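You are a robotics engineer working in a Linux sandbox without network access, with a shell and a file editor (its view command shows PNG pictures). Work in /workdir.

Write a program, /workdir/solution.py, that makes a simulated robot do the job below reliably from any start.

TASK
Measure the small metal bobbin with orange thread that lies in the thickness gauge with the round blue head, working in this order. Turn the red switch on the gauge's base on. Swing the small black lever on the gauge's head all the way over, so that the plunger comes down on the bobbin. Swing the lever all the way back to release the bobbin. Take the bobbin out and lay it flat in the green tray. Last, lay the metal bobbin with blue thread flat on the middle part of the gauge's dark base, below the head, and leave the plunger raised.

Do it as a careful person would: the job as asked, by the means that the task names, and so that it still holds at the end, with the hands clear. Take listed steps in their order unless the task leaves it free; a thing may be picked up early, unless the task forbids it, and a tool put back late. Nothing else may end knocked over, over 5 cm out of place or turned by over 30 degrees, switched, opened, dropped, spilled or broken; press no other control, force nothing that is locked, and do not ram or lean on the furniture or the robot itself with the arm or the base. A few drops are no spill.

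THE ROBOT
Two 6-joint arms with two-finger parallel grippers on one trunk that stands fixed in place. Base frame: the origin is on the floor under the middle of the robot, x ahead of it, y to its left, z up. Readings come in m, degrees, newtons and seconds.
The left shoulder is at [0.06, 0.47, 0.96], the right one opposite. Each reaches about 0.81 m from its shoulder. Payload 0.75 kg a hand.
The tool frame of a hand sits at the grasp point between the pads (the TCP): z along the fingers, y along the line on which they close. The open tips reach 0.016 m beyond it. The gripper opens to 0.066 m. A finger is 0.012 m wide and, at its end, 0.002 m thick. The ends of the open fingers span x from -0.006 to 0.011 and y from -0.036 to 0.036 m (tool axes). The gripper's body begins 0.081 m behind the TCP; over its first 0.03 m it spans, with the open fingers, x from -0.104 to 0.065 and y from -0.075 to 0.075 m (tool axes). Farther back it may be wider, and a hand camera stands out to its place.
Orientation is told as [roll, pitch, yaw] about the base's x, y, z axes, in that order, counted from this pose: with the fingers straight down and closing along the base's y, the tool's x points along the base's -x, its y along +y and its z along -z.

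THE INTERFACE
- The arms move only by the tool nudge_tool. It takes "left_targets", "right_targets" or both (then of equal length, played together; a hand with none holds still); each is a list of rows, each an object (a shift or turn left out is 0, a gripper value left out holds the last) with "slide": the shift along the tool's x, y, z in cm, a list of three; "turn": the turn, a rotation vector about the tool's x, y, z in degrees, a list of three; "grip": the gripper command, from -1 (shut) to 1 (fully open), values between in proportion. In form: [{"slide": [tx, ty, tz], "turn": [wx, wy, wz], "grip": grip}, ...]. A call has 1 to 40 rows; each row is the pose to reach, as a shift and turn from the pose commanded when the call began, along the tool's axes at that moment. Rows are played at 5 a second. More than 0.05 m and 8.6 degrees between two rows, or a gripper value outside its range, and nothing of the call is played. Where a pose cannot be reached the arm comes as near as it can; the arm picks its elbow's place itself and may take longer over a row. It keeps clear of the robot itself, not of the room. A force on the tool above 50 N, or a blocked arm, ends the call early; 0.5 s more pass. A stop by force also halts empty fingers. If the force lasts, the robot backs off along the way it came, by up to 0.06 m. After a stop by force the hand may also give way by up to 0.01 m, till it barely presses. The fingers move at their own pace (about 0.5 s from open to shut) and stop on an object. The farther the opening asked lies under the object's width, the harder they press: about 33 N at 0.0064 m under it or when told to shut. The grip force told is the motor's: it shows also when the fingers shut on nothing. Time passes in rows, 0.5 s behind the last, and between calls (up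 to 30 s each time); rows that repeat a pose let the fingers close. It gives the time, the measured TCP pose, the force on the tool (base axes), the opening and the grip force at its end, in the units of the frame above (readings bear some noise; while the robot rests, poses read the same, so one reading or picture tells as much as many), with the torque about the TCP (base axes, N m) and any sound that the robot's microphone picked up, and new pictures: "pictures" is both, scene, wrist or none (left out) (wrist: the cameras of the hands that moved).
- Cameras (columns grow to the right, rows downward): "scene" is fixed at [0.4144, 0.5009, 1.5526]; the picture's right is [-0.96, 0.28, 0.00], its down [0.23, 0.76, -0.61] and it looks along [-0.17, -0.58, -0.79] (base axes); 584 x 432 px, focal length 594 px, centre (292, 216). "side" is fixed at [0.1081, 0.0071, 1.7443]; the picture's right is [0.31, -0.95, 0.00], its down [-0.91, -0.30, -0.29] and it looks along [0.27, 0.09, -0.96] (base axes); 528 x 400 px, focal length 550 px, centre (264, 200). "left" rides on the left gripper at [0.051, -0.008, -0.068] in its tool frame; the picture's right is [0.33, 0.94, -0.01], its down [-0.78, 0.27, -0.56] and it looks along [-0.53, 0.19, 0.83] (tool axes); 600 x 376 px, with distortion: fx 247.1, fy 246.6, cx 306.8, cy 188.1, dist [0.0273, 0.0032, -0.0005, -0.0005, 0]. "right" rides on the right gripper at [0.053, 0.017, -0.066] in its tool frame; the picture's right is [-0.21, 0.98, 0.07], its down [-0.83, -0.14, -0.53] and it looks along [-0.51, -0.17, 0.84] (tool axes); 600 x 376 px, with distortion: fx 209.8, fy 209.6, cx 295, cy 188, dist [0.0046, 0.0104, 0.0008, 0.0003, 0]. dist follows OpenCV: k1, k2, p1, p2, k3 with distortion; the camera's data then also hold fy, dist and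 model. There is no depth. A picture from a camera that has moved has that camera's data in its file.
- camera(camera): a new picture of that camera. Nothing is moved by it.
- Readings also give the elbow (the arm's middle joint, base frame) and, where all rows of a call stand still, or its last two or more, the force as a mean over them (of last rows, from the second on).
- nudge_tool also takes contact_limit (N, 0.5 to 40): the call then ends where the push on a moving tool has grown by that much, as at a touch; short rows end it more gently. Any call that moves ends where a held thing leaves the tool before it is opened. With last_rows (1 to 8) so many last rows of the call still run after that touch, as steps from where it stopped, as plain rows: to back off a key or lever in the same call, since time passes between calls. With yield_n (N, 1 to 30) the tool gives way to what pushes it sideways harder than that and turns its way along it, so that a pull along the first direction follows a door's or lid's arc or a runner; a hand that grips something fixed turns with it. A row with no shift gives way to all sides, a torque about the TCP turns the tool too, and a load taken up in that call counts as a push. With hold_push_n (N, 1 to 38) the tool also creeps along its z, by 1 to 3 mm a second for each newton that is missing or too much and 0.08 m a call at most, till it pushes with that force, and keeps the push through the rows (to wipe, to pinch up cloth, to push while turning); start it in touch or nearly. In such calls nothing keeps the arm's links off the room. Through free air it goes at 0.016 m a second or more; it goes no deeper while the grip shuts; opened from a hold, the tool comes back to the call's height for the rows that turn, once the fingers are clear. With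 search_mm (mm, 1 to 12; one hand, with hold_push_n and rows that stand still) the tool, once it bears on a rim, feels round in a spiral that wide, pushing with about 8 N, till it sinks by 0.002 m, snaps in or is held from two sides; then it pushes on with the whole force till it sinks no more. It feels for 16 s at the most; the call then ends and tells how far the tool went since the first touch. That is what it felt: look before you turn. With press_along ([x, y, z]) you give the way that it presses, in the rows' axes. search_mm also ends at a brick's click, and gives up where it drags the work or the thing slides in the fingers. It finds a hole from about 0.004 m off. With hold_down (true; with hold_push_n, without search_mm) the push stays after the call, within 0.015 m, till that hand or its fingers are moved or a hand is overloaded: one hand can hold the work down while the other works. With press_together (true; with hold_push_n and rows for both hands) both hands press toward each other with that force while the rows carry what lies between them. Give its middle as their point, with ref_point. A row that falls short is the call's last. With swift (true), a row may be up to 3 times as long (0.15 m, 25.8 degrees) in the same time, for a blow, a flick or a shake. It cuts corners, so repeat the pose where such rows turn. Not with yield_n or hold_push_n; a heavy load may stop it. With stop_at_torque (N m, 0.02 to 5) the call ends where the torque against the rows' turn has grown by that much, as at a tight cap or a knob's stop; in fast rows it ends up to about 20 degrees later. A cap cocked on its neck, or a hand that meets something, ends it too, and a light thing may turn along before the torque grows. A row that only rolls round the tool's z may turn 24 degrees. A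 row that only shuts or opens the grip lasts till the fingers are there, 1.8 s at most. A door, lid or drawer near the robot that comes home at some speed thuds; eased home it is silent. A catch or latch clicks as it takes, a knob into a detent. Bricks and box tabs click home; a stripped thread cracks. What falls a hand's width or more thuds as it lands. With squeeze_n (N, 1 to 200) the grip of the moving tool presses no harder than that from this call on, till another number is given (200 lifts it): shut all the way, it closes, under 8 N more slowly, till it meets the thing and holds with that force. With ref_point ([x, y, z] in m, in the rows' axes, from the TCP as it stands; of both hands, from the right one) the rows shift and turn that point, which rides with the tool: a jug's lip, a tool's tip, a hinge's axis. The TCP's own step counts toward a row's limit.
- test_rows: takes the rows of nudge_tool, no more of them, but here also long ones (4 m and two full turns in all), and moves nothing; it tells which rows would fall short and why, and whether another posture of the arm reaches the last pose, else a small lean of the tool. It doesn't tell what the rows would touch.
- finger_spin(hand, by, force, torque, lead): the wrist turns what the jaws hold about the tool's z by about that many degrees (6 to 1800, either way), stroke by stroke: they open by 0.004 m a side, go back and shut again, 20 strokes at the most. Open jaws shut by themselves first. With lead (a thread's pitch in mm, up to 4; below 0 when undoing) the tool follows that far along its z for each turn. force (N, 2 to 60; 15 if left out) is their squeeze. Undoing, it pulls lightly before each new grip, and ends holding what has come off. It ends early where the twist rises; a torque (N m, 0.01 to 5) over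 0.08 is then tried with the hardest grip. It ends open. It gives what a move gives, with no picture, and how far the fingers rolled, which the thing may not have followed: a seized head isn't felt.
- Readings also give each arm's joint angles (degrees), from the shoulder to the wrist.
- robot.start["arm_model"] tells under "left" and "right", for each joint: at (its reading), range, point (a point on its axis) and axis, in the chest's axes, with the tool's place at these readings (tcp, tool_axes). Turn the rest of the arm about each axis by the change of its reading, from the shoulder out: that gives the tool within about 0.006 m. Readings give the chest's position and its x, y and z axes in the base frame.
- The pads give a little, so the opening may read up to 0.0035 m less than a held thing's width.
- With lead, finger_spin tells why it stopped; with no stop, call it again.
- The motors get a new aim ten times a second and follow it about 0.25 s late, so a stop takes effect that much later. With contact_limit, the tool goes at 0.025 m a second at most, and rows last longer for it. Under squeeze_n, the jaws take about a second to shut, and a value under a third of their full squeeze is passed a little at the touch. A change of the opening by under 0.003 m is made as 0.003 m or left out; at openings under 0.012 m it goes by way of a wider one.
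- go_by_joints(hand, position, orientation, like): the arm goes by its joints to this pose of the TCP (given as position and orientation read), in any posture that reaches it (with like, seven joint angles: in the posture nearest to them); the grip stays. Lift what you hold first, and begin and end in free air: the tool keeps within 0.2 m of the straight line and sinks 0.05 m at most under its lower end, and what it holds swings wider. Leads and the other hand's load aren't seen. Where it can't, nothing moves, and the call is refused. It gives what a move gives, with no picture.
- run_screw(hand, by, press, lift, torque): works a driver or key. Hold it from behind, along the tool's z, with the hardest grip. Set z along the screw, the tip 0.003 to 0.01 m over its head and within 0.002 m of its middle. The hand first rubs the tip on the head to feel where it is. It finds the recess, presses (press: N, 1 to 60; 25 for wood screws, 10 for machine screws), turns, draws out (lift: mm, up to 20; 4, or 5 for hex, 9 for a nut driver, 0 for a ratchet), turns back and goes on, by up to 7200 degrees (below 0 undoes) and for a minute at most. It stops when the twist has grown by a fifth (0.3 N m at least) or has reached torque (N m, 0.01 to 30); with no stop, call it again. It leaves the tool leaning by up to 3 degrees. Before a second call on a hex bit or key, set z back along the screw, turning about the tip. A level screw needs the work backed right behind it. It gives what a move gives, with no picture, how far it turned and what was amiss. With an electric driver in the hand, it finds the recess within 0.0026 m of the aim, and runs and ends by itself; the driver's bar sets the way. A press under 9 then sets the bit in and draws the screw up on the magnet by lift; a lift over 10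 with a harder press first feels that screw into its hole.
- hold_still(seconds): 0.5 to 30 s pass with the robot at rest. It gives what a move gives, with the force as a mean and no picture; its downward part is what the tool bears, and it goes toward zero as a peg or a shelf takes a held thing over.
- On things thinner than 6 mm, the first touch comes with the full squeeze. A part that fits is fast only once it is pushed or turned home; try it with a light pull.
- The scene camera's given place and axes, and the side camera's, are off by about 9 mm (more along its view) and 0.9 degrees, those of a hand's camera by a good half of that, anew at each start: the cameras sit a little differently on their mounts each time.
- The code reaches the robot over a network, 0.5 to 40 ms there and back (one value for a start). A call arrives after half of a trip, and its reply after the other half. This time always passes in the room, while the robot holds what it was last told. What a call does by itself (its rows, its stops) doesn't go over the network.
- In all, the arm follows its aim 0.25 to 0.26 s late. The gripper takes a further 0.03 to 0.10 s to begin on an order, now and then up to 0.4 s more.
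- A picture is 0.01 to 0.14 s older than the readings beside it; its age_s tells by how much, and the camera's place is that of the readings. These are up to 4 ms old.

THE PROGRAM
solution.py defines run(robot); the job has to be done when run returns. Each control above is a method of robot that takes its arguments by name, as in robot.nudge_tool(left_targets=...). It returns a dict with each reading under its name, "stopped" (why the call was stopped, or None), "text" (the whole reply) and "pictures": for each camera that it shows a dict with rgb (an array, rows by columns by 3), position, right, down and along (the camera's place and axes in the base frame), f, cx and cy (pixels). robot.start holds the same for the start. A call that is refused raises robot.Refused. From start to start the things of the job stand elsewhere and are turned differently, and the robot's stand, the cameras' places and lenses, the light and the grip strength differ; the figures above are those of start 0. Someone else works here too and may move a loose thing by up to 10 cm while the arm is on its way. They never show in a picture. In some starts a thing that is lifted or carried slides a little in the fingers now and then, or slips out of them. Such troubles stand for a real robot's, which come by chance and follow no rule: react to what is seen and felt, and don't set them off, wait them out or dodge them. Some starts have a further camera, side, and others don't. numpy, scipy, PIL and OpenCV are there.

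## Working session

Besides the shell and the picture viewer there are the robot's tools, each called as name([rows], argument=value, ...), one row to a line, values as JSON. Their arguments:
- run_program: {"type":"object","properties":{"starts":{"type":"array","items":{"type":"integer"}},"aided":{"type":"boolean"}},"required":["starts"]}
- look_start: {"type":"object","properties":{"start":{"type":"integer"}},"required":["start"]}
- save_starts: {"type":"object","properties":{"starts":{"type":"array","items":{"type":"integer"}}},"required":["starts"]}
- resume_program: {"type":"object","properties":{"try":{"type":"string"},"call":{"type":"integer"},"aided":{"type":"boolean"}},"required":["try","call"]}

Start 0 reads:
time_s: 0.0
left_position: [0.2986, 0.1914, 1.087]
left_orientation: [0.5, 0.3, -0.1]
left_contact_force: [-0.7, -0.4, -0.1]
left_moment: [0.02, -0.01, -0.01]
left_grip_width: 0.0659
left_grasp_force: 0.1
left_joint angles: [49.4, 2.0, 0.0, 82.4, 0.0, 96.2, 49.3]
left_elbow: [0.106, 0.4171, 1.2579]
right_position: [0.2788, -0.0795, 1.0852]
right_orientation: [-0.7, 0.4, 0.0]
right_contact_force: [0.1, 0.4, 1.5]
right_moment: [-0.01, -0.04, -0.02]
right_grip_width: 0.0659
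right_grasp_force: 0.1
right_joint angles: [60.7, 19.6, 0.0, 58.3, 0.0, 102.8, 60.7]
right_elbow: [0.137, -0.3328, 1.2229]
chest position: [0.0001, -0.0001, 0.9601]
chest axes: [[1.0, -0.0004, 0.0], [0.0004, 1.0, 0.0], [0.0, 0.0, 1.0]]
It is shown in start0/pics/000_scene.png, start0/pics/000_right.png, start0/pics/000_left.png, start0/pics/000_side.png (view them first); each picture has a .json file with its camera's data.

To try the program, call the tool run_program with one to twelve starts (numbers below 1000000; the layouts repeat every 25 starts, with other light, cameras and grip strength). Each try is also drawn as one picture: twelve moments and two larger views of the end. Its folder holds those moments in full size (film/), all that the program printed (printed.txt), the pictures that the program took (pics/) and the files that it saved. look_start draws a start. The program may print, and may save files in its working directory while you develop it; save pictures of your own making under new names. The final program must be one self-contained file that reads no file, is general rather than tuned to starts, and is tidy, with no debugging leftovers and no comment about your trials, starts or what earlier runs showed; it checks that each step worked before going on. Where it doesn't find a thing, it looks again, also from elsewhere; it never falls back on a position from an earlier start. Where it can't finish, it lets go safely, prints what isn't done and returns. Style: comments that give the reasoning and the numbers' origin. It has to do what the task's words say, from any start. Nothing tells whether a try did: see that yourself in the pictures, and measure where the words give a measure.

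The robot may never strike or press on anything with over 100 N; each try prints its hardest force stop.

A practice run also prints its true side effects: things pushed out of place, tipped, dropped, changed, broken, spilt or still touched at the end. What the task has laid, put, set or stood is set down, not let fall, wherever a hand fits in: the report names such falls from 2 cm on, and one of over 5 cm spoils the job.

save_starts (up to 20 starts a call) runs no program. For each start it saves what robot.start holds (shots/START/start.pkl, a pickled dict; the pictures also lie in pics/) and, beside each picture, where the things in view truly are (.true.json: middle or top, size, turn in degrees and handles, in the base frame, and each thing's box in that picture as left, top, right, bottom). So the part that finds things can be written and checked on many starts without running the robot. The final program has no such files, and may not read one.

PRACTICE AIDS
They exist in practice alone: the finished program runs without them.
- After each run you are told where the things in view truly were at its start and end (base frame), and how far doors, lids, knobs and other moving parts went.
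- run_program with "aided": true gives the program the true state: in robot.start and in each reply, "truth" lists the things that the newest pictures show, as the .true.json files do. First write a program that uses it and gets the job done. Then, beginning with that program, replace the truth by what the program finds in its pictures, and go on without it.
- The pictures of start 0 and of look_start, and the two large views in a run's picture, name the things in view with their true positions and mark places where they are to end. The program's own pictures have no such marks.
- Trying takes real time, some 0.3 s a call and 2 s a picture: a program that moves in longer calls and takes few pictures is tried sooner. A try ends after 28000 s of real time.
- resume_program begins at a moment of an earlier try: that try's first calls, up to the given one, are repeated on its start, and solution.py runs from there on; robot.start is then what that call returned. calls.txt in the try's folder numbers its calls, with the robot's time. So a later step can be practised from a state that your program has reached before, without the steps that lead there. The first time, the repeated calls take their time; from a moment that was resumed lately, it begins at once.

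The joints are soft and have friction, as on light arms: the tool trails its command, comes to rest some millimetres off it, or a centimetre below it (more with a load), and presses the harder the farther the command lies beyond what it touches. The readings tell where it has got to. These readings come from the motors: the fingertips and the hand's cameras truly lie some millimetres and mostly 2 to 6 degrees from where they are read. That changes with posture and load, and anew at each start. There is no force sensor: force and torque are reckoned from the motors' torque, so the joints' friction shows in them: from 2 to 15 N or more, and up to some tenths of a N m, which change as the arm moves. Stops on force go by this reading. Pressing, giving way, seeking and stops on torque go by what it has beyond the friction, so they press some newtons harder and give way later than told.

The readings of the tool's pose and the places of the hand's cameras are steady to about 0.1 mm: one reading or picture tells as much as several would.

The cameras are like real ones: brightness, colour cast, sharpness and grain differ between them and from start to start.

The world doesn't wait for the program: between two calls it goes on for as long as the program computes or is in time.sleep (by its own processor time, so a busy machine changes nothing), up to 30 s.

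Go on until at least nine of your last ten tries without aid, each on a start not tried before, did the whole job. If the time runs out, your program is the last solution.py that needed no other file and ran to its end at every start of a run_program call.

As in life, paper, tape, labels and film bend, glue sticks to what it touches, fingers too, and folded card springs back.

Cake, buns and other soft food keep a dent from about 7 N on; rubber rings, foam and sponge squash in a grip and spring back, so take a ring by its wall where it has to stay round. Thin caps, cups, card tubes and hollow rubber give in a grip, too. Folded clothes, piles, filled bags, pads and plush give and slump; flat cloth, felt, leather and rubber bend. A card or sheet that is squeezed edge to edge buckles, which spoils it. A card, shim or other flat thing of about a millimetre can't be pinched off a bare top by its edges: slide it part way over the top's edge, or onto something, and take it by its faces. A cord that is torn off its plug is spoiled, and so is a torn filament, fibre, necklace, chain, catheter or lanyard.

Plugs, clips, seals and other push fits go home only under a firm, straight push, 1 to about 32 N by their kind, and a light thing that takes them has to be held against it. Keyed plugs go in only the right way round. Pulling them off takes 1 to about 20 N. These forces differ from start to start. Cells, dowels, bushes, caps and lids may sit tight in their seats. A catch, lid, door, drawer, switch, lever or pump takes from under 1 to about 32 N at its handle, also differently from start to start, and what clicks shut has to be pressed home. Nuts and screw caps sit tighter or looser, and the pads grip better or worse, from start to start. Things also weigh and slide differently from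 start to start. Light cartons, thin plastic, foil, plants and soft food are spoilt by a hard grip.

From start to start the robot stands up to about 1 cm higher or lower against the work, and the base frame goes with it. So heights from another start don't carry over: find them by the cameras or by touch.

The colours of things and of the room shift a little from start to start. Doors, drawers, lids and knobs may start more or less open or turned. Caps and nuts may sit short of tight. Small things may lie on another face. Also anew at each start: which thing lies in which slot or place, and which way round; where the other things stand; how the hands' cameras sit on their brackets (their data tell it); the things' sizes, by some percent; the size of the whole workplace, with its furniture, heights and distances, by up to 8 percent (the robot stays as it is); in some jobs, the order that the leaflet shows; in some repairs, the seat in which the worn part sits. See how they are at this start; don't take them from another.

```bash
cd /workdir; ls -laR . | head -50; cat start0/pics/*.json
```

```text
.:
total 16
drwxr-xr-x  4 agent agent 4096 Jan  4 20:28 .
drwxr-xr-x 22 root  root  4096 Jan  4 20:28 ..
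drwxr-xr-x  2 agent agent 4096 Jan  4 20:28 pics
drwxr-xr-x  3 agent agent 4096 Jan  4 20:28 start0

./pics:
total 8
drwxr-xr-x 2 agent agent 4096 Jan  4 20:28 .
drwxr-xr-x 4 agent agent 4096 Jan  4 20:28 ..

./start0:
total 12
drwxr-xr-x 3 agent agent 4096 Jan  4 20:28 .
drwxr-xr-x 4 agent agent 4096 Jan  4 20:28 ..
drwxr-xr-x 2 agent agent 4096 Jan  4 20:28 pics

./start0/pics:
total 1316
drwxr-xr-x 2 agent agent   4096 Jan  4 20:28 .
drwxr-xr-x 3 agent agent   4096 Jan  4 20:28 ..
-rw-r--r-- 1 agent agent    273 Jan  1  1970 000_left.json
-rw-r--r-- 1 agent agent 320976 Jan  1  1970 000_left.png
-rw-r--r-- 1 agent agent    277 Jan  1  1970 000_right.json
-rw-r--r-- 1 agent agent 292469 Jan  1  1970 000_right.png
-rw-r--r-- 1 agent agent    197 Jan  1  1970 000_scene.json
-rw-r--r-- 1 agent agent 348736 Jan  1  1970 000_scene.png
-rw-r--r-- 1 agent agent    198 Jan  1  1970 000_side.json
-rw-r--r-- 1 agent agent 348890 Jan  1  1970 000_side.png
{"position": [0.2476, 0.1846, 1.1562], "right": [-0.327, 0.9448, 0.0191], "down": [0.7868, 0.261, 0.5594], "along": [0.5235, 0.198, -0.8287], "f": 247.1, "cx": 306.8, "cy": 188.1, "fy": 246.6, "dist": [0.0273, 0.0032, -0.0005, -0.0005, 0], "model": "radial", "age_s": 0.04}{"position": [0.2256, -0.062, 1.1526], "right": [0.2085, 0.9746, -0.0807], "down": [0.8372, -0.1353, 0.5299], "along": [0.5055, -0.1781, -0.8443], "f": 209.8, "cx": 295.0, "cy": 188.0, "fy": 209.6, "dist": [0.0046, 0.0104, 0.0008, 0.0003, 0], "model": "radial", "age_s": 0.035}{"position": [0.4144, 0.5009, 1.5526], "right": [-0.9588, 0.284, 0.0], "down": [0.2253, 0.7606, -0.6088], "along": [-0.1729, -0.5837, -0.7933], "f": 593.5, "cx": 292.0, "cy": 216.0, "age_s": 0.059}{"position": [0.1081, 0.0071, 1.7443], "right": [0.3141, -0.9494, 0.0], "down": [-0.9097, -0.3009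, -0.2861], "along": [0.2716, 0.0899, -0.9582], "f": 549.5, "cx": 264.0, "cy": 200.0, "age_s": 0.081}
```

View /workdir/start0/pics/000_scene.png

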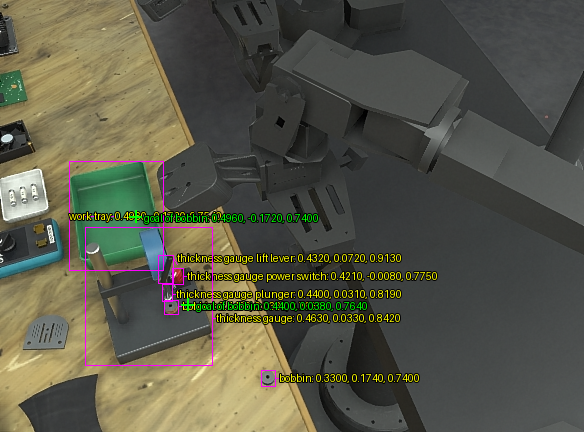

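View /workdir/start0/pics/000_side.png

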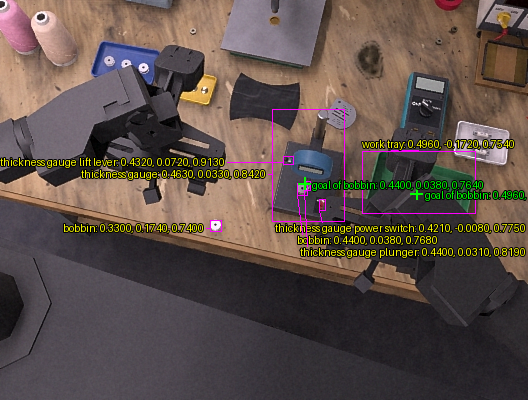

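View /workdir/start0/pics/000_left.png

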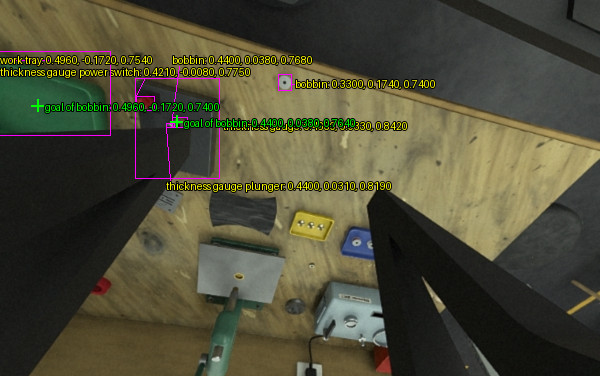

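View /workdir/start0/pics/000_right.png

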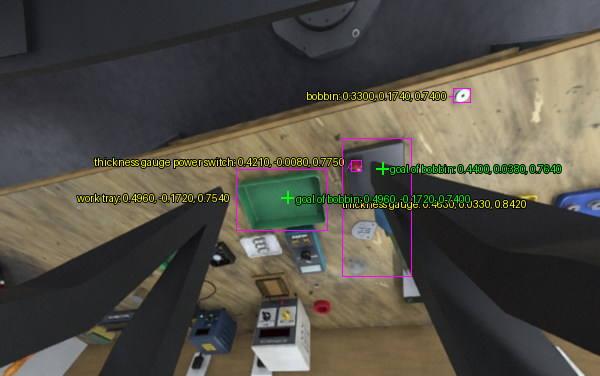

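save_starts(starts=[0,1,2,3,4,5,6,7,8,9,10,11,12])

```text
shots/0: start.pkl, pics/000_scene.true.json, pics/000_right.true.json, pics/000_left.true.json, pics/000_side.true.json
shots/1: start.pkl, pics/000_scene.true.json, pics/000_right.true.json, pics/000_left.true.json, pics/000_side.true.json
shots/2: start.pkl, pics/000_scene.true.json, pics/000_right.true.json, pics/000_left.true.json, pics/000_side.true.json
shots/3: start.pkl, pics/000_scene.true.json, pics/000_right.true.json, pics/000_left.true.json, pics/000_side.true.json
shots/4: start.pkl, pics/000_scene.true.json, pics/000_right.true.json, pics/000_left.true.json, pics/000_side.true.json
shots/5: start.pkl, pics/000_scene.true.json, pics/000_right.true.json, pics/000_left.true.json, pics/000_side.true.json
shots/6: start.pkl, pics/000_scene.true.json, pics/000_right.true.json, pics/000_left.true.json, pics/000_side.true.json
shots/7: start.pkl, pics/000_scene.true.json, pics/000_right.true.json, pics/000_left.true.json, pics/000_side.true.json
shots/8: start.pkl, pics/000_scene.true.json, pics/000_right.true.json, pics/000_left.true.json, pics/000_side.true.json
shots/9: start.pkl, pics/000_scene.true.json, pics/000_right.true.json, pics/000_left.true.json, pics/000_side.true.json
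shots/10: start.pkl, pics/000_scene.true.json, pics/000_right.true.json, pics/000_left.true.json, pics/000_side.true.json
shots/11: start.pkl, pics/000_scene.true.json, pics/000_right.true.json, pics/000_left.true.json, pics/000_side.true.json
shots/12: start.pkl, pics/000_scene.true.json, pics/000_right.true.json, pics/000_left.true.json, pics/000_side.true.json
```

```bash
cd /workdir; ls -R shots | head -40; cat shots/0/pics/*scene*.true.json; nproc; free -g; python3 -c "import cv2,scipy,numpy,sys;print(cv2.__version__,scipy.__version__,numpy.__version__,sys.version)"; pip list 2>/dev/null
```

```text
shots:
0
1
10
11
12
2
3
4
5
6
7
8
9

shots/0:
pics
start.pkl

shots/0/pics:
000_left.json
000_left.png
000_left.true.json
000_right.json
000_right.png
000_right.true.json
000_scene.json
000_scene.png
000_scene.true.json
000_side.json
000_side.png
000_side.true.json

shots/1:
pics
start.pkl

shots/1/pics:
000_left.json
000_left.png
{"time_s": 0.0, "things": [{"name": "thickness gauge power switch", "centre": [0.421, -0.008, 0.775], "handles": [[0.42, -0.008, 0.779]], "moves": "turns", "axis": [0.0, 0.0, -1.0], "pivot": [0.42, -0.008, 0.764], "now": 0.0, "shut_open": [0.0, 90.0], "box": [172, 268, 183, 284]}, {"name": "thickness gauge lift lever", "centre": [0.432, 0.072, 0.913], "handles": [[0.425, 0.072, 0.931]], "moves": "turns", "axis": [-0.08, 1.0, 0.0], "pivot": [0.437, 0.068, 0.898], "now": 70.0, "shut_open": [0.0, 70.0], "box": [158, 255, 173, 283]}, {"name": "bobbin", "centre": [0.44, 0.038, 0.768], "size": [0.019, 0.019, 0.009], "yaw": -175.0, "tilt": 0, "foot_top_z": [0.764, 0.772], "box": [164, 300, 178, 314]}, {"name": "green work tray", "top": [0.496, -0.172, 0.74], "size": [0.119, 0.175], "yaw": 1.0}, {"name": "bobbin", "centre": [0.33, 0.174, 0.74], "size":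 [0.019, 0.019, 0.009], "yaw": -54.0, "tilt": 0, "foot_top_z": [0.736, 0.744], "box": [261, 370, 275, 386]}, {"name": "thickness gauge anvil", "top": [0.44, 0.038, 0.764], "size": [0.074, 0.083], "yaw": -85.0}, {"name": "thickness gauge plunger", "centre": [0.44, 0.031, 0.819], "moves": "slides", "axis": [0.0, 0.0, 1.0], "now": 0.0183, "shut_open": [0.0, 0.019], "box": [162, 284, 172, 301]}, {"name": "thickness gauge", "centre": [0.463, 0.033, 0.842], "size": [0.111, 0.139, 0.213], "yaw": -85.0, "tilt": 0, "foot_top_z": [0.736, 0.949], "box": [85, 227, 212, 365]}, {"name": "work tray", "centre": [0.496, -0.172, 0.754], "size": [0.129, 0.185, 0.037], "yaw": 1.0, "tilt": 0, "foot_top_z": [0.736, 0.773], "box": [69, 161, 163, 270]}]}2
               total        used        free      shared  buff/cache   available
Mem:               3           0           3           0           0           3
Swap:              0           0           0
4.12.0 1.16.1 2.3.5 3.13.15 (main, Aug  5 2026, 12:25:43) [GCC 15.3.0]
```

save_starts(starts=[13,14,15,16,17,18,19,20,21,22,23,24])

```text
shots/13: start.pkl, pics/000_scene.true.json, pics/000_right.true.json, pics/000_left.true.json, pics/000_side.true.json
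shots/14: start.pkl, pics/000_scene.true.json, pics/000_right.true.json, pics/000_left.true.json, pics/000_side.true.json
shots/15: start.pkl, pics/000_scene.true.json, pics/000_right.true.json, pics/000_left.true.json, pics/000_side.true.json
shots/16: start.pkl, pics/000_scene.true.json, pics/000_right.true.json, pics/000_left.true.json, pics/000_side.true.json
shots/17: start.pkl, pics/000_scene.true.json, pics/000_right.true.json, pics/000_left.true.json, pics/000_side.true.json
shots/18: start.pkl, pics/000_scene.true.json, pics/000_right.true.json, pics/000_left.true.json, pics/000_side.true.json
shots/19: start.pkl, pics/000_scene.true.json, pics/000_right.true.json, pics/000_left.true.json, pics/000_side.true.json
shots/20: start.pkl, pics/000_scene.true.json, pics/000_right.true.json, pics/000_left.true.json, pics/000_side.true.json
shots/21: start.pkl, pics/000_scene.true.json, pics/000_right.true.json, pics/000_left.true.json, pics/000_side.true.json
shots/22: start.pkl, pics/000_scene.true.json, pics/000_right.true.json, pics/000_left.true.json, pics/000_side.true.json
shots/23: start.pkl, pics/000_scene.true.json, pics/000_right.true.json, pics/000_left.true.json, pics/000_side.true.json
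shots/24: start.pkl, pics/000_scene.true.json, pics/000_right.true.json, pics/000_left.true.json, pics/000_side.true.json
```

```bash
cd /workdir; cat > tab.py <<'E'
import json,glob,pickle,sys,os,numpy as np
def truth(s):
    T={}
    for f in sorted(glob.glob(f'shots/{s}/pics/*.true.json')):
        for t in json.load(open(f))['things']:
            k=t['name']
            if k=='bobbin':
                k+=str(t['centre'])
            T[k]=t
    return T
if __name__=='__main__':
  for s in sorted(int(x) for x in os.listdir('shots')):
    T=truth(s); st=pickle.load(open(f'shots/{s}/start.pkl','rb'))
    print('==',s,list(st['pictures']), st['left_position'],st['right_position'],st['pictures']['scene']['position'])
    for k,t in T.items():
        print('  ',{a:b for a,b in t.items() if a not in('box','moves')})
E
python3 tab.py | head -120; python3 -c "
import pickle
st=pickle.load(open('shots/0/start.pkl','rb'))
for k,v in st.items():
    if k!='pictures': print(k,':',v)
print({k:(v if k!='rgb' else v.shape) for k,v in st['pictures']['left'].items()})
"
```

```text
== 0 ['scene', 'right', 'left', 'side'] [0.2986, 0.1914, 1.087] [0.2788, -0.0795, 1.0852] [0.4144 0.5009 1.5526]
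   {'name': 'thickness gauge power switch', 'centre': [0.421, -0.008, 0.775], 'handles': [[0.42, -0.008, 0.779]], 'axis': [0.0, 0.0, -1.0], 'pivot': [0.42, -0.008, 0.764], 'now': 0.0, 'shut_open': [0.0, 90.0]}
   {'name': 'thickness gauge lift lever', 'centre': [0.432, 0.072, 0.913], 'handles': [[0.425, 0.072, 0.931]], 'axis': [-0.08, 1.0, 0.0], 'pivot': [0.437, 0.068, 0.898], 'now': 70.0, 'shut_open': [0.0, 70.0]}
   {'name': 'bobbin', 'centre': [0.44, 0.038, 0.768], 'size': [0.019, 0.019, 0.009], 'yaw': -175.0, 'tilt': 0, 'foot_top_z': [0.764, 0.772]}
   {'name': 'green work tray', 'top': [0.496, -0.172, 0.74], 'size': [0.119, 0.175], 'yaw': 1.0}
   {'name': 'bobbin', 'centre': [0.33, 0.174, 0.74], 'size': [0.019, 0.019, 0.009], 'yaw': -54.0, 'tilt': 0, 'foot_top_z': [0.736, 0.744]}
   {'name': 'thickness gauge anvil', 'top': [0.44, 0.038, 0.764], 'size': [0.074, 0.083], 'yaw': -85.0}
   {'name': 'thickness gauge plunger', 'centre': [0.44, 0.031, 0.819], 'axis': [0.0, 0.0, 1.0], 'now': 0.0183, 'shut_open': [0.0, 0.019]}
   {'name': 'thickness gauge', 'centre': [0.463, 0.033, 0.842], 'size': [0.111, 0.139, 0.213], 'yaw': -85.0, 'tilt': 0, 'foot_top_z': [0.736, 0.949]}
   {'name': 'work tray', 'centre': [0.496, -0.172, 0.754], 'size': [0.129, 0.185, 0.037], 'yaw': 1.0, 'tilt': 0, 'foot_top_z': [0.736, 0.773]}
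== 1 ['scene', 'right', 'left', 'side'] [0.2999, 0.4697, 1.1572] [0.2795, -0.3687, 1.2026] [0.2876 0.5424 1.9114]
   {'name': 'thickness gauge power switch', 'centre': [0.443, -0.251, 0.871], 'handles': [[0.443, -0.251, 0.877]], 'axis': [0.0, 0.0, -1.0], 'pivot': [0.443, -0.251, 0.859], 'now': 0.0, 'shut_open': [0.0, 90.0]}
   {'name': 'thickness gauge lift lever', 'centre': [0.47, -0.165, 1.025], 'handles': [[0.463, -0.163, 1.045]], 'axis': [0.08, 1.0, 0.0], 'pivot': [0.476, -0.171, 1.008], 'now': 70.0, 'shut_open': [0.0, 70.0]}
   {'name': 'bobbin', 'centre': [0.473, -0.203, 0.864], 'size': [0.022, 0.021, 0.009], 'yaw': 175.0, 'tilt': 0, 'foot_top_z': [0.859, 0.869]}
   {'name': 'green work tray', 'top': [0.414, -0.534, 0.832], 'size': [0.133, 0.195], 'yaw': 66.0}
   {'name': 'bobbin', 'centre': [0.42, -0.034, 0.833], 'size': [0.022, 0.021, 0.009], 'yaw': 13.0, 'tilt': 0, 'foot_top_z': [0.828, 0.838]}
   {'name': 'thickness gauge anvil', 'top': [0.473, -0.203, 0.859], 'size': [0.082, 0.093], 'yaw': -95.0}
   {'name': 'thickness gauge plunger', 'centre': [0.472, -0.212, 0.921], 'axis': [0.0, 0.0, 1.0], 'now': 0.0204, 'shut_open': [0.0, 0.022]}
   {'name': 'thickness gauge', 'centre': [0.498, -0.214, 0.947], 'size': [0.124, 0.154, 0.237], 'yaw': -95.0, 'tilt': 0, 'foot_top_z': [0.828, 1.065]}
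   {'name': 'work tray', 'centre': [0.414, -0.534, 0.849], 'size': [0.144, 0.206, 0.041], 'yaw': 66.0, 'tilt': 0, 'foot_top_z': [0.828, 0.869]}
== 2 ['scene', 'right', 'left', 'side'] [0.3077, 0.1769, 1.0984] [0.2781, -0.0824, 1.0977] [0.5207 0.5339 1.5117]
   {'name': 'thickness gauge power switch', 'centre': [0.481, -0.042, 0.784], 'handles': [[0.481, -0.042, 0.789]], 'axis': [0.0, 0.0, -1.0], 'pivot': [0.481, -0.042, 0.773], 'now': 0.0, 'shut_open': [0.0, 90.0]}
   {'name': 'thickness gauge lift lever', 'centre': [0.503, 0.037, 0.924], 'handles': [[0.496, 0.038, 0.942]], 'axis': [0.04, 1.0, 0.0], 'pivot': [0.508, 0.032, 0.909], 'now': 70.0, 'shut_open': [0.0, 70.0]}
   {'name': 'bobbin', 'centre': [0.507, 0.002, 0.777], 'size': [0.02, 0.019, 0.009], 'yaw': 177.0, 'tilt': 0, 'foot_top_z': [0.773, 0.781]}
   {'name': 'green work tray', 'top': [0.47, -0.172, 0.748], 'size': [0.121, 0.178], 'yaw': -78.0}
   {'name': 'bobbin', 'centre': [0.428, 0.186, 0.749], 'size': [0.02, 0.019, 0.009], 'yaw': 44.0, 'tilt': 0, 'foot_top_z': [0.745, 0.753]}
   {'name': 'thickness gauge anvil', 'top': [0.507, 0.002, 0.773], 'size': [0.075, 0.084], 'yaw': -93.0}
   {'name': 'thickness gauge plunger', 'centre': [0.506, -0.005, 0.829], 'axis': [0.0, 0.0, 1.0], 'now': 0.0186, 'shut_open': [0.0, 0.02]}
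   {'name': 'thickness gauge', 'centre': [0.53, -0.006, 0.852], 'size': [0.113, 0.141, 0.216], 'yaw': -93.0, 'tilt': 0, 'foot_top_z': [0.745, 0.96]}
   {'name': 'work tray', 'centre': [0.47, -0.172, 0.763], 'size': [0.131, 0.188, 0.038], 'yaw': -78.0, 'tilt': 0, 'foot_top_z': [0.745, 0.782]}
== 3 ['scene', 'right', 'left', 'side'] [0.3961, 0.4708, 1.0928] [0.3117, -0.2791, 1.0982] [0.5193 0.5317 1.7089]
   {'name': 'thickness gauge power switch', 'centre': [0.468, -0.162, 0.784], 'handles': [[0.468, -0.162, 0.789]], 'axis': [0.0, 0.0, -1.0], 'pivot': [0.468, -0.162, 0.773], 'now': 0.0, 'shut_open': [0.0, 90.0]}
   {'name': 'thickness gauge lift lever', 'centre': [0.54, -0.126, 0.923], 'handles': [[0.537, -0.12, 0.941]], 'axis': [0.77, 0.64, 0.0], 'pivot': [0.54, -0.133, 0.908], 'now': 70.0, 'shut_open': [0.0, 70.0]}
   {'name': 'bobbin', 'centre': [0.517, -0.152, 0.777], 'size': [0.02, 0.019, 0.009], 'yaw': 130.0, 'tilt': 0, 'foot_top_z': [0.773, 0.782]}
   {'name': 'green work tray', 'top': [0.356, -0.263, 0.749], 'size': [0.12, 0.176], 'yaw': 26.0}
   {'name': 'bobbin', 'centre': [0.54, -0.03, 0.749], 'size': [0.02, 0.019, 0.009], 'yaw': -63.0, 'tilt': 0, 'foot_top_z': [0.745, 0.754]}
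   {'name': 'thickness gauge anvil', 'top': [0.517, -0.152, 0.773], 'size': [0.074, 0.084], 'yaw': -140.0}
   {'name': 'work tray', 'centre': [0.356, -0.263, 0.764], 'size': [0.13, 0.186, 0.037], 'yaw': 26.0, 'tilt': 0, 'foot_top_z': [0.745, 0.782]}
   {'name': 'thickness gauge plunger', 'centre': [0.511, -0.156, 0.829], 'axis': [0.0, 0.0, 1.0], 'now': 0.0184, 'shut_open': [0.0, 0.02]}
   {'name': 'thickness gauge', 'centre': [0.526, -0.174, 0.852], 'size': [0.112, 0.14, 0.214], 'yaw': -140.0, 'tilt': 0, 'foot_top_z': [0.745, 0.959]}
   {'name': 'multimeter range dial', 'centre': [0.498, -0.445, 0.784], 'handles': [[0.498, -0.445, 0.791]], 'axis': [0.0, 0.0, -1.0], 'pivot': [0.498, -0.445, 0.775], 'now': 0.0, 'shut_open': [0.0, 120.0]}
   {'name': 'cartridge fuse', 'centre': [0.396, -0.512, 0.754], 'size': [0.035, 0.01, 0.01], 'yaw': -140.0, 'tilt': 0, 'foot_top_z': [0.749, 0.759]}
   {'name': 'fuse tray', 'centre': [0.384, -0.498, 0.752], 'size': [0.102, 0.074, 0.013], 'yaw': -140.0, 'tilt': 0, 'foot_top_z': [0.745, 0.758]}
   {'name': 'multimeter', 'centre': [0.501, -0.449, 0.763], 'size': [0.082, 0.167, 0.036], 'yaw': -140.0, 'tilt': 0, 'foot_top_z': [0.745, 0.781]}
== 4 ['scene', 'right', 'left', 'side'] [0.307, 0.1761, 1.0961] [0.2873, -0.0413, 1.095] [-0.2355  0.307   1.4512]
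   {'name': 'thickness gauge power switch', 'centre': [0.341, 0.024, 0.782], 'handles': [[0.341, 0.024, 0.787]], 'axis': [0.0, 0.0, -1.0], 'pivot': [0.341, 0.024, 0.771], 'now': 0.0, 'shut_open': [0.0, 90.0]}
   {'name': 'thickness gauge lift lever', 'centre': [0.359, 0.103, 0.922], 'handles': [[0.353, 0.104, 0.94]], 'axis': [0.01, 1.0, 0.0], 'pivot': [0.365, 0.099, 0.907], 'now': 70.0, 'shut_open': [0.0, 70.0]}
   {'name': 'bobbin', 'centre': [0.365, 0.069, 0.775], 'size': [0.02, 0.019, 0.009], 'yaw': 179.0, 'tilt': 0, 'foot_top_z': [0.771, 0.779]}
   {'name': 'green work tray', 'top': [0.376, -0.186, 0.746], 'size': [0.121, 0.177], 'yaw': 173.0}
   {'name': 'bobbin', 'centre': [0.245, 0.134, 0.747], 'size': [0.02, 0.019, 0.009], 'yaw': -89.0, 'tilt': 0, 'foot_top_z': [0.743, 0.751]}
   {'name': 'thickness gauge anvil', 'top': [0.365, 0.069, 0.771], 'size': [0.075, 0.084], 'yaw': -91.0}
   {'name': 'thickness gauge plunger', 'centre': [0.364, 0.061, 0.827], 'axis': [0.0, 0.0, 1.0], 'now': 0.0185, 'shut_open': [0.0, 0.02]}
   {'name': 'thickness gauge', 'centre': [0.388, 0.061, 0.85], 'size': [0.112, 0.141, 0.215], 'yaw': -91.0, 'tilt': 0, 'foot_top_z': [0.743, 0.958]}
   {'name': 'work tray', 'centre': [0.376, -0.186, 0.761], 'size': [0.131, 0.187, 0.037], 'yaw': 173.0, 'tilt': 0, 'foot_top_z': [0.743, 0.78]}
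   {'name': 'snap press lever', 'centre': [0.717, 0.169, 1.042], 'handles': [[0.671, 0.17, 1.1]], 'axis': [-0.01, -1.0, 0.0], 'pivot': [0.811, 0.168, 0.921], 'now': -0.0, 'shut_open': [0.0, 55.0]}
   {'name': 'bodysuit tab', 'centre': [0.544, 0.181, 0.743], 'corners': [[0.489, 0.118, 0.743], [0.602, 0.12, 0.743], [0.599, 0.243, 0.743], [0.486, 0.241, 0.743]], 'top_z': 0.743, 'own_corners': [[0.599, 0.243, 0.743], [0.486, 0.241, 0.743], [0.489, 0.118, 0.743], [0.602, 0.12, 0.743]], 'lies_open': 1.0}
   {'name': 'snap stud', 'centre': [0.541, 0.33, 0.752], 'size': [0.015, 0.015, 0.01], 'yaw': 179.0, 'tilt': 0, 'foot_top_z': [0.746, 0.757]}
   {'name': 'multimeter range dial', 'centre': [0.576, -0.138, 0.782], 'handles': [[0.576, -0.138, 0.789]], 'axis': [0.0, 0.0, -1.0], 'pivot': [0.576, -0.138, 0.773], 'now': 0.0, 'shut_open': [0.0, 120.0]}
   {'name': 'needle plate', 'centre': [0.547, 0.021, 0.745], 'size': [0.056, 0.06, 0.004], 'yaw': -111.0, 'tilt': 0, 'foot_top_z': [0.743, 0.746]}
   {'name': 'stud dish', 'centre': [0.541, 0.331, 0.749], 'size': [0.084, 0.066, 0.013], 'yaw': -93.0, 'tilt': 0, 'foot_top_z': [0.743, 0.756]}
== 5 ['scene', 'right', 'left', 'side'] [0.2996, 0.4705, 1.1575] [0.3002, -0.4704, 1.1574] [ 0.6825 -0.543   1.7363]
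   {'name': 'thickness gauge power switch', 'centre': [0.393, -0.049, 0.876], 'handles': [[0.393, -0.049, 0.882]], 'axis': [0.0, 0.0, -1.0], 'pivot': [0.393, -0.049, 0.864], 'now': 0.0, 'shut_open': [0.0, 90.0]}
   {'name': 'thickness gauge lift lever', 'centre': [0.407, 0.041, 1.033], 'handles': [[0.4, 0.042, 1.054]], 'axis': [-0.07, 1.0, 0.0], 'pivot': [0.414, 0.037, 1.016], 'now': 70.0, 'shut_open': [0.0, 70.0]}
   {'name': 'bobbin', 'centre': [0.416, 0.003, 0.869], 'size': [0.022, 0.022, 0.01], 'yaw': -176.0, 'tilt': 0, 'foot_top_z': [0.864, 0.874]}
   {'name': 'green work tray', 'top': [0.442, -0.207, 0.837], 'size': [0.136, 0.199], 'yaw': -14.0}
   {'name': 'bobbin', 'centre': [0.299, 0.076, 0.837], 'size': [0.022, 0.022, 0.01], 'yaw': 107.0, 'tilt': 0, 'foot_top_z': [0.833, 0.842]}
   {'name': 'thickness gauge anvil', 'top': [0.416, 0.003, 0.864], 'size': [0.084, 0.095], 'yaw': -86.0}
   {'name': 'thread cone', 'centre': [0.589, 0.638, 0.901], 'size': [0.074, 0.074, 0.137], 'yaw': -179.0, 'tilt': 0, 'foot_top_z': [0.833, 0.969]}
   {'name': 'work tray', 'centre': [0.442, -0.207, 0.854], 'size': [0.147, 0.21, 0.042], 'yaw': -14.0, 'tilt': 0, 'foot_top_z': [0.833, 0.875]}
   {'name': 'bobbin', 'centre': [0.6, 0.481, 0.842], 'size': [0.022, 0.022, 0.01], 'yaw': 115.0, 'tilt': 0, 'foot_top_z': [0.837, 0.846]}
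   {'name': 'bobbin', 'centre': [0.597, 0.523, 0.842], 'size': [0.022, 0.022, 0.01], 'yaw': 84.0, 'tilt': 0, 'foot_top_z': [0.837, 0.846]}
   {'name': 'bobbin', 'centre': [0.603, 0.439, 0.842], 'size': [0.022, 0.022, 0.01], 'yaw': -121.0, 'tilt': 0, 'foot_top_z': [0.837, 0.846]}
   {'name': 'bobbin tray', 'centre': [0.6, 0.481, 0.842], 'size': [0.147, 0.095, 0.019], 'yaw': -84.0, 'tilt': 0, 'foot_top_z': [0.833, 0.851]}
   {'name': 'snap stud', 'centre': [0.589, 0.336, 0.843], 'size': [0.017, 0.016, 0.012], 'yaw': -176.0, 'tilt': 0, 'foot_top_z': [0.837, 0.848]}
== 6 ['scene', 'right', 'left', 'side'] [0.3003, 0.4706, 1.1577] [0.3001, -0.4706, 1.1577] [0.4843 0.7599 1.6559]
   {'name': 'thickness gauge power switch', 'centre': [0.53, -0.011, 0.878], 'handles': [[0.53, -0.011, 0.884]], 'axis': [0.0, 0.0, -1.0], 'pivot': [0.53, -0.011, 0.866], 'now': 0.0, 'shut_open': [0.0, 90.0]}
   {'name': 'thickness gauge lift lever', 'centre': [0.544, 0.079, 1.035], 'handles': [[0.536, 0.08, 1.055]], 'axis': [-0.07, 1.0, 0.0], 'pivot': [0.55, 0.074, 1.018], 'now': 70.0, 'shut_open': [0.0, 70.0]}
   {'name': 'bobbin', 'centre': [0.553, 0.041, 0.871], 'size': [0.022, 0.021, 0.01], 'yaw': -176.0, 'tilt': 0, 'foot_top_z': [0.866, 0.876]}
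   {'name': 'green work tray', 'top': [0.508, -0.22, 0.839], 'size': [0.135, 0.198], 'yaw': 108.0}
   {'name': 'bobbin', 'centre': [0.415, 0.167, 0.84], 'size': [0.022, 0.021, 0.01], 'yaw': 21.0, 'tilt': 0, 'foot_top_z': [0.835, 0.844]}
   {'name': 'thickness gauge anvil', 'top': [0.553, 0.041, 0.866], 'size': [0.084, 0.094], 'yaw': -86.0}
== 7 ['scene', 'right', 'left', 'side'] [0.266, 0.1171, 1.0928] [0.2816, -0.0707, 1.091] [0.4246 0.5026 1.4531]
   {'name': 'thickness gauge power switch', 'centre': [0.383, -0.014, 0.779], 'handles': [[0.383, -0.014, 0.784]], 'axis': [0.0, 0.0, -1.0], 'pivot': [0.383, -0.014, 0.768], 'now': 0.0, 'shut_open': [0.0, 90.0]}
   {'name': 'thickness gauge lift lever', 'centre': [0.407, 0.063, 0.918], 'handles': [[0.4, 0.065, 0.936]], 'axis': [0.07, 1.0, 0.0], 'pivot': [0.412, 0.058, 0.903], 'now': 70.0, 'shut_open': [0.0, 70.0]}
   {'name': 'bobbin', 'centre': [0.41, 0.029, 0.772], 'size': [0.02, 0.019, 0.009], 'yaw': 176.0, 'tilt': 0, 'foot_top_z': [0.768, 0.777]}
   {'name': 'green work tray', 'top': [0.371, -0.229, 0.744], 'size': [0.12, 0.176], 'yaw': -40.0}
   {'name': 'bobbin', 'centre': [0.339, 0.111, 0.744], 'size': [0.02, 0.019, 0.009], 'yaw': -106.0, 'tilt': 0, 'foot_top_z': [0.74, 0.749]}
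   {'name': 'thickness gauge anvil', 'top': [0.41, 0.029, 0.768], 'size': [0.074, 0.084], 'yaw': -94.0}
   {'name': 'thickness gauge plunger', 'centre': [0.409, 0.021, 0.824], 'axis': [0.0, 0.0, 1.0], 'now': 0.0184, 'shut_open': [0.0, 0.02]}
   {'name': 'thickness gauge', 'centre': [0.433, 0.02, 0.847], 'size': [0.112, 0.14, 0.214], 'yaw': -94.0, 'tilt': 0, 'foot_top_z': [0.74, 0.954]}
   {'name': 'work tray', 'centre': [0.371, -0.229, 0.759], 'size': [0.13, 0.186, 0.037], 'yaw': -40.0, 'tilt': 0, 'foot_top_z': [0.74, 0.777]}
== 8 ['scene', 'right', 'left', 'side'] [0.2608, 0.1271, 1.1295] [0.2675, -0.1126, 1.129] [ 0.2005 -0.0127  1.7615]
   {'name': 'thickness gauge power switch', 'centre': [0.562, -0.027, 0.811], 'handles': [[0.562, -0.027, 0.816]], 'axis': [0.0, 0.0, -1.0], 'pivot': [0.562, -0.027, 0.799], 'now': 0.0, 'shut_open': [0.0, 90.0]}
   {'name': 'thickness gauge lift lever', 'centre': [0.576, 0.056, 0.955], 'handles': [[0.569, 0.056, 0.974]], 'axis': [-0.05, 1.0, 0.0], 'pivot': [0.582, 0.051, 0.939], 'now': 70.0, 'shut_open': [0.0, 70.0]}
   {'name': 'bobbin', 'centre': [0.584, 0.02, 0.804], 'size': [0.02, 0.02, 0.009], 'yaw': -177.0, 'tilt': 0, 'foot_top_z': [0.799, 0.808]}
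   {'name': 'green work tray', 'top': [0.581, -0.264, 0.774], 'size': [0.125, 0.183], 'yaw': -74.0}
   {'name': 'bobbin', 'centre': [0.451, 0.146, 0.775], 'size': [0.02, 0.02, 0.009], 'yaw': -89.0, 'tilt': 0, 'foot_top_z': [0.77, 0.779]}
   {'name': 'thickness gauge anvil', 'top': [0.584, 0.02, 0.799], 'size': [0.077, 0.087], 'yaw': -87.0}
   {'name': 'thickness gauge plunger', 'centre': [0.584, 0.013, 0.857], 'axis': [0.0, 0.0, 1.0], 'now': 0.0191, 'shut_open': [0.0, 0.02]}
== 9 ['scene', 'right', 'left', 'side'] [0.2714, 0.1017, 1.0975] [0.2595, -0.1294, 1.0972] [ 0.1333 -0.1424  1.7601]
   {'name': 'thickness gauge power switch', 'centre': [0.481, -0.037, 0.785], 'handles': [[0.481, -0.038, 0.79]], 'axis': [0.0, 0.0, -1.0], 'pivot': [0.481, -0.038, 0.774], 'now': 0.0, 'shut_open': [0.0, 90.0]}
   {'name': 'thickness gauge lift lever', 'centre': [0.502, 0.04, 0.923], 'handles': [[0.496, 0.042, 0.942]], 'axis': [0.04, 1.0, 0.0], 'pivot': [0.507, 0.036, 0.908], 'now': 70.0, 'shut_open': [0.0, 70.0]}
   {'name': 'bobbin', 'centre': [0.506, 0.006, 0.778], 'size': [0.019, 0.019, 0.009], 'yaw': 178.0, 'tilt': 0, 'foot_top_z': [0.774, 0.783]}
   {'name': 'green work tray', 'top': [0.428, -0.268, 0.75], 'size': [0.12, 0.175], 'yaw': -135.0}
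   {'name': 'bobbin', 'centre': [0.409, 0.127, 0.751], 'size': [0.019, 0.019, 0.009], 'yaw': 7.0, 'tilt': 0, 'foot_top_z': [0.746, 0.755]}
   {'name': 'thickness gauge anvil', 'top': [0.506, 0.006, 0.774], 'size': [0.074, 0.083], 'yaw': -92.0}
   {'name': 'thickness gauge plunger', 'centre': [0.506, -0.001, 0.829], 'axis': [0.0, 0.0, 1.0], 'now': 0.0183, 'shut_open': [0.0, 0.019]}
   {'name': 'work tray', 'centre': [0.428, -0.268, 0.765], 'size': [0.13, 0.185, 0.037], 'yaw': -135.0, 'tilt': 0, 'foot_top_z': [0.746, 0.783]}
   {'name': 'thickness gauge', 'centre': [0.529, -0.002, 0.853], 'size': [0.111, 0.139, 0.213], 'yaw': -92.0, 'tilt': 0, 'foot_top_z': [0.746, 0.959]}
== 10 ['scene', 'right', 'left', 'side'] [0.2951, 0.3974, 1.1437] [0.3003, -0.4694, 1.1574] [6.0000e-04 8.8650e-01 1.4402e+00]
   {'name': 'thickness gauge power switch', 'centre': [0.691, 0.437, 0.803], 'handles': [[0.691, 0.437, 0.808]], 'axis': [0.0, 0.0, -1.0], 'pivot': [0.691, 0.437, 0.791], 'now': 0.0, 'shut_open': [0.0, 90.0]}
   {'name': 'thickness gauge lift lever', 'centre': [0.7, 0.519, 0.946], 'handles': [[0.693, 0.52, 0.964]], 'axis': [-0.11, 0.99, 0.0], 'pivot': [0.706, 0.515, 0.93], 'now': 70.0, 'shut_open': [0.0, 70.0]}
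   {'name': 'bobbin', 'centre': [0.71, 0.485, 0.796], 'size': [0.02, 0.02, 0.009], 'yaw': -174.0, 'tilt': 0, 'foot_top_z': [0.792, 0.8]}
   {'name': 'green work tray', 'top': [0.699, 0.251, 0.767], 'size': [0.124, 0.181], 'yaw': 11.0}
   {'name': 'bobbin', 'centre': [0.65, 0.605, 0.767], 'size': [0.02, 0.02, 0.009], 'yaw': 65.0, 'tilt': 0, 'foot_top_z': [0.763, 0.772]}
   {'name': 'thickness gauge anvil', 'top': [0.71, 0.485, 0.791], 'size': [0.077, 0.086], 'yaw': -84.0}
== 11 ['scene', 'right', 'left', 'side'] [0.3002, 0.4698, 1.1578] [0.2799, -0.3629, 1.2258] [ 1.0323 -1.1347  1.4849]
   {'name': 'thickness gauge power switch', 'centre': [0.672, -0.549, 0.89], 'handles': [[0.672, -0.549, 0.895]], 'axis': [0.0, 0.0, -1.0], 'pivot': [0.672, -0.549, 0.877], 'now': 0.0, 'shut_open': [0.0, 90.0]}
   {'name': 'thickness gauge lift lever', 'centre': [0.683, -0.458, 1.047], 'handles': [[0.675, -0.458, 1.068]], 'axis': [-0.1, 0.99, 0.0], 'pivot': [0.69, -0.462, 1.03], 'now': 70.0, 'shut_open': [0.0, 70.0]}
   {'name': 'bobbin', 'centre': [0.693, -0.496, 0.882], 'size': [0.022, 0.022, 0.01], 'yaw': -174.0, 'tilt': 0, 'foot_top_z': [0.877, 0.887]}
stopped : None
text : time_s: 0.0
left_position: [0.2986, 0.1914, 1.087]
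left_orientation: [0.5, 0.3, -0.1]
left_contact_force: [-0.7, -0.4, -0.1]
left_moment: [0.02, -0.01, -0.01]
left_grip_width: 0.0659
left_grasp_force: 0.1
left_joint angles: [49.4, 2.0, 0.0, 82.4, 0.0, 96.2, 49.3]
left_elbow: [0.106, 0.4171, 1.2579]
right_position: [0.2788, -0.0795, 1.0852]
right_orientation: [-0.7, 0.4, 0.0]
right_contact_force: [0.1, 0.4, 1.5]
right_moment: [-0.01, -0.04, -0.02]
right_grip_width: 0.0659
right_grasp_force: 0.1
right_joint angles: [60.7, 19.6, 0.0, 58.3, 0.0, 102.8, 60.7]
right_elbow: [0.137, -0.3328, 1.2229]
chest position: [0.0001, -0.0001, 0.9601]
chest axes: [[1.0, -0.0004, 0.0], [0.0004, 1.0, 0.0], [0.0, 0.0, 1.0]]
time_s : 0.0
left_position : [0.2986, 0.1914, 1.087]
left_orientation : [0.5, 0.3, -0.1]
left_contact_force : [-0.7, -0.4, -0.1]
left_moment : [0.02, -0.01, -0.01]
left_grip_width : 0.0659
left_grasp_force : 0.1
left_joint angles : [49.4, 2.0, 0.0, 82.4, 0.0, 96.2, 49.3]
left_elbow : [0.106, 0.4171, 1.2579]
right_position : [0.2788, -0.0795, 1.0852]
right_orientation : [-0.7, 0.4, 0.0]
right_contact_force : [0.1, 0.4, 1.5]
right_moment : [-0.01, -0.04, -0.02]
right_grip_width : 0.0659
right_grasp_force : 0.1
right_joint angles : [60.7, 19.6, 0.0, 58.3, 0.0, 102.8, 60.7]
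right_elbow : [0.137, -0.3328, 1.2229]
chest position : [0.0001, -0.0001, 0.9601]
chest axes : [[1.0, -0.0004, 0.0], [0.0004, 1.0, 0.0], [0.0, 0.0, 1.0]]
arm_model : {'left': {'at': [49.44, 2.05, 0.0, 82.39, -0.05, 96.21, 49.31], 'range': [[-175.0, 175.0], [-104.0, 70.0], [0.0, 0.0], [2.0, 178.0], [-175.0, 175.0], [-105.0, 126.0], [-175.0, 175.0]], 'point': [[0.06, 0.47, -0.0481], [0.06, 0.47, 0.0], [0.06, 0.47, 0.0], [0.1057, 0.4166, 0.2977], [0.2351, 0.2654, 0.3171], [0.2998, 0.1898, 0.3268], [0.2991, 0.1908, 0.222]], 'axis': [[0.0, 0.0, -1.0], [0.7597, 0.6503, 0.0], [0.0, 0.0, 0.0], [0.7597, 0.6503, 0.0], [-0.6472, 0.7561, -0.0969], [0.7597, 0.6503, 0.0008], [0.0067, -0.0091, 0.9999]], 'slides': [False, False, False, False, False, False, False], 'tcp': [0.2986, 0.1916, 0.127], 'tool_axes': [[-1.0, 0.0013, 0.006], [0.0014, 1.0, 0.0091], [-0.0059, 0.0091, -0.9999]]}, 'right': {'at': [60.74, 19.63, 0.0, 58.33, 0.02, 102.81, 60.7], 'range': [[-175.0, 175.0], [-104.0, 70.0], [0.0, 0.0], [2.0, 178.0], [-175.0, 175.0], [-105.0, 126.0], [-175.0, 175.0]], 'point': [[0.06, -0.47, -0.048], [0.06, -0.47, 0.0], [0.06, -0.47, 0.0], [0.1367, -0.3331, 0.2626], [0.2323, -0.1625, 0.3043], [0.2801, -0.0772, 0.3251], [0.2794, -0.0784, 0.2204]], 'axis': [[0.0, 0.0, 1.0], [-0.8724, 0.4888, 0.0], [0.0, 0.0, 0.0], [-0.8724, 0.4888, 0.0], [0.4781, 0.8532, 0.2085], [-0.8724, 0.4887, 0.0003], [-0.0069, -0.0117, -0.9999]], 'slides': [False, False, False, False, False, False, False], 'tcp': [0.2788, -0.0795, 0.1254], 'tool_axes': [[-1.0, 0.0001, 0.0061], [0.0, 0.9999, -0.0117], [-0.0061, -0.0117, -0.9999]]}}
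{'position': array([0.2476, 0.1846, 1.1562]), 'right': array([-0.327 ,  0.9448,  0.0191]), 'down': array([0.7868, 0.261 , 0.5594]), 'along': array([ 0.5235,  0.198 , -0.8287]), 'f': 247.1, 'cx': 306.8, 'cy': 188.1, 'fy': 246.6, 'dist': array([ 0.0273,  0.0032, -0.0005, -0.0005,  0.    ]), 'model': 'radial', 'age_s': 0.04, 'rgb': (376, 600, 3)}Traceback (most recent call last):
  File "/workdir/tab.py", line 16, in <module>
    print('  ',{a:b for a,b in t.items() if a not in('box','moves')})
    ~~~~~^^^^^^^^^^^^^^^^^^^^^^^^^^^^^^^^^^^^^^^^^^^^^^^^^^^^^^^^^^^^
BrokenPipeError: [Errno 32] Broken pipe
```

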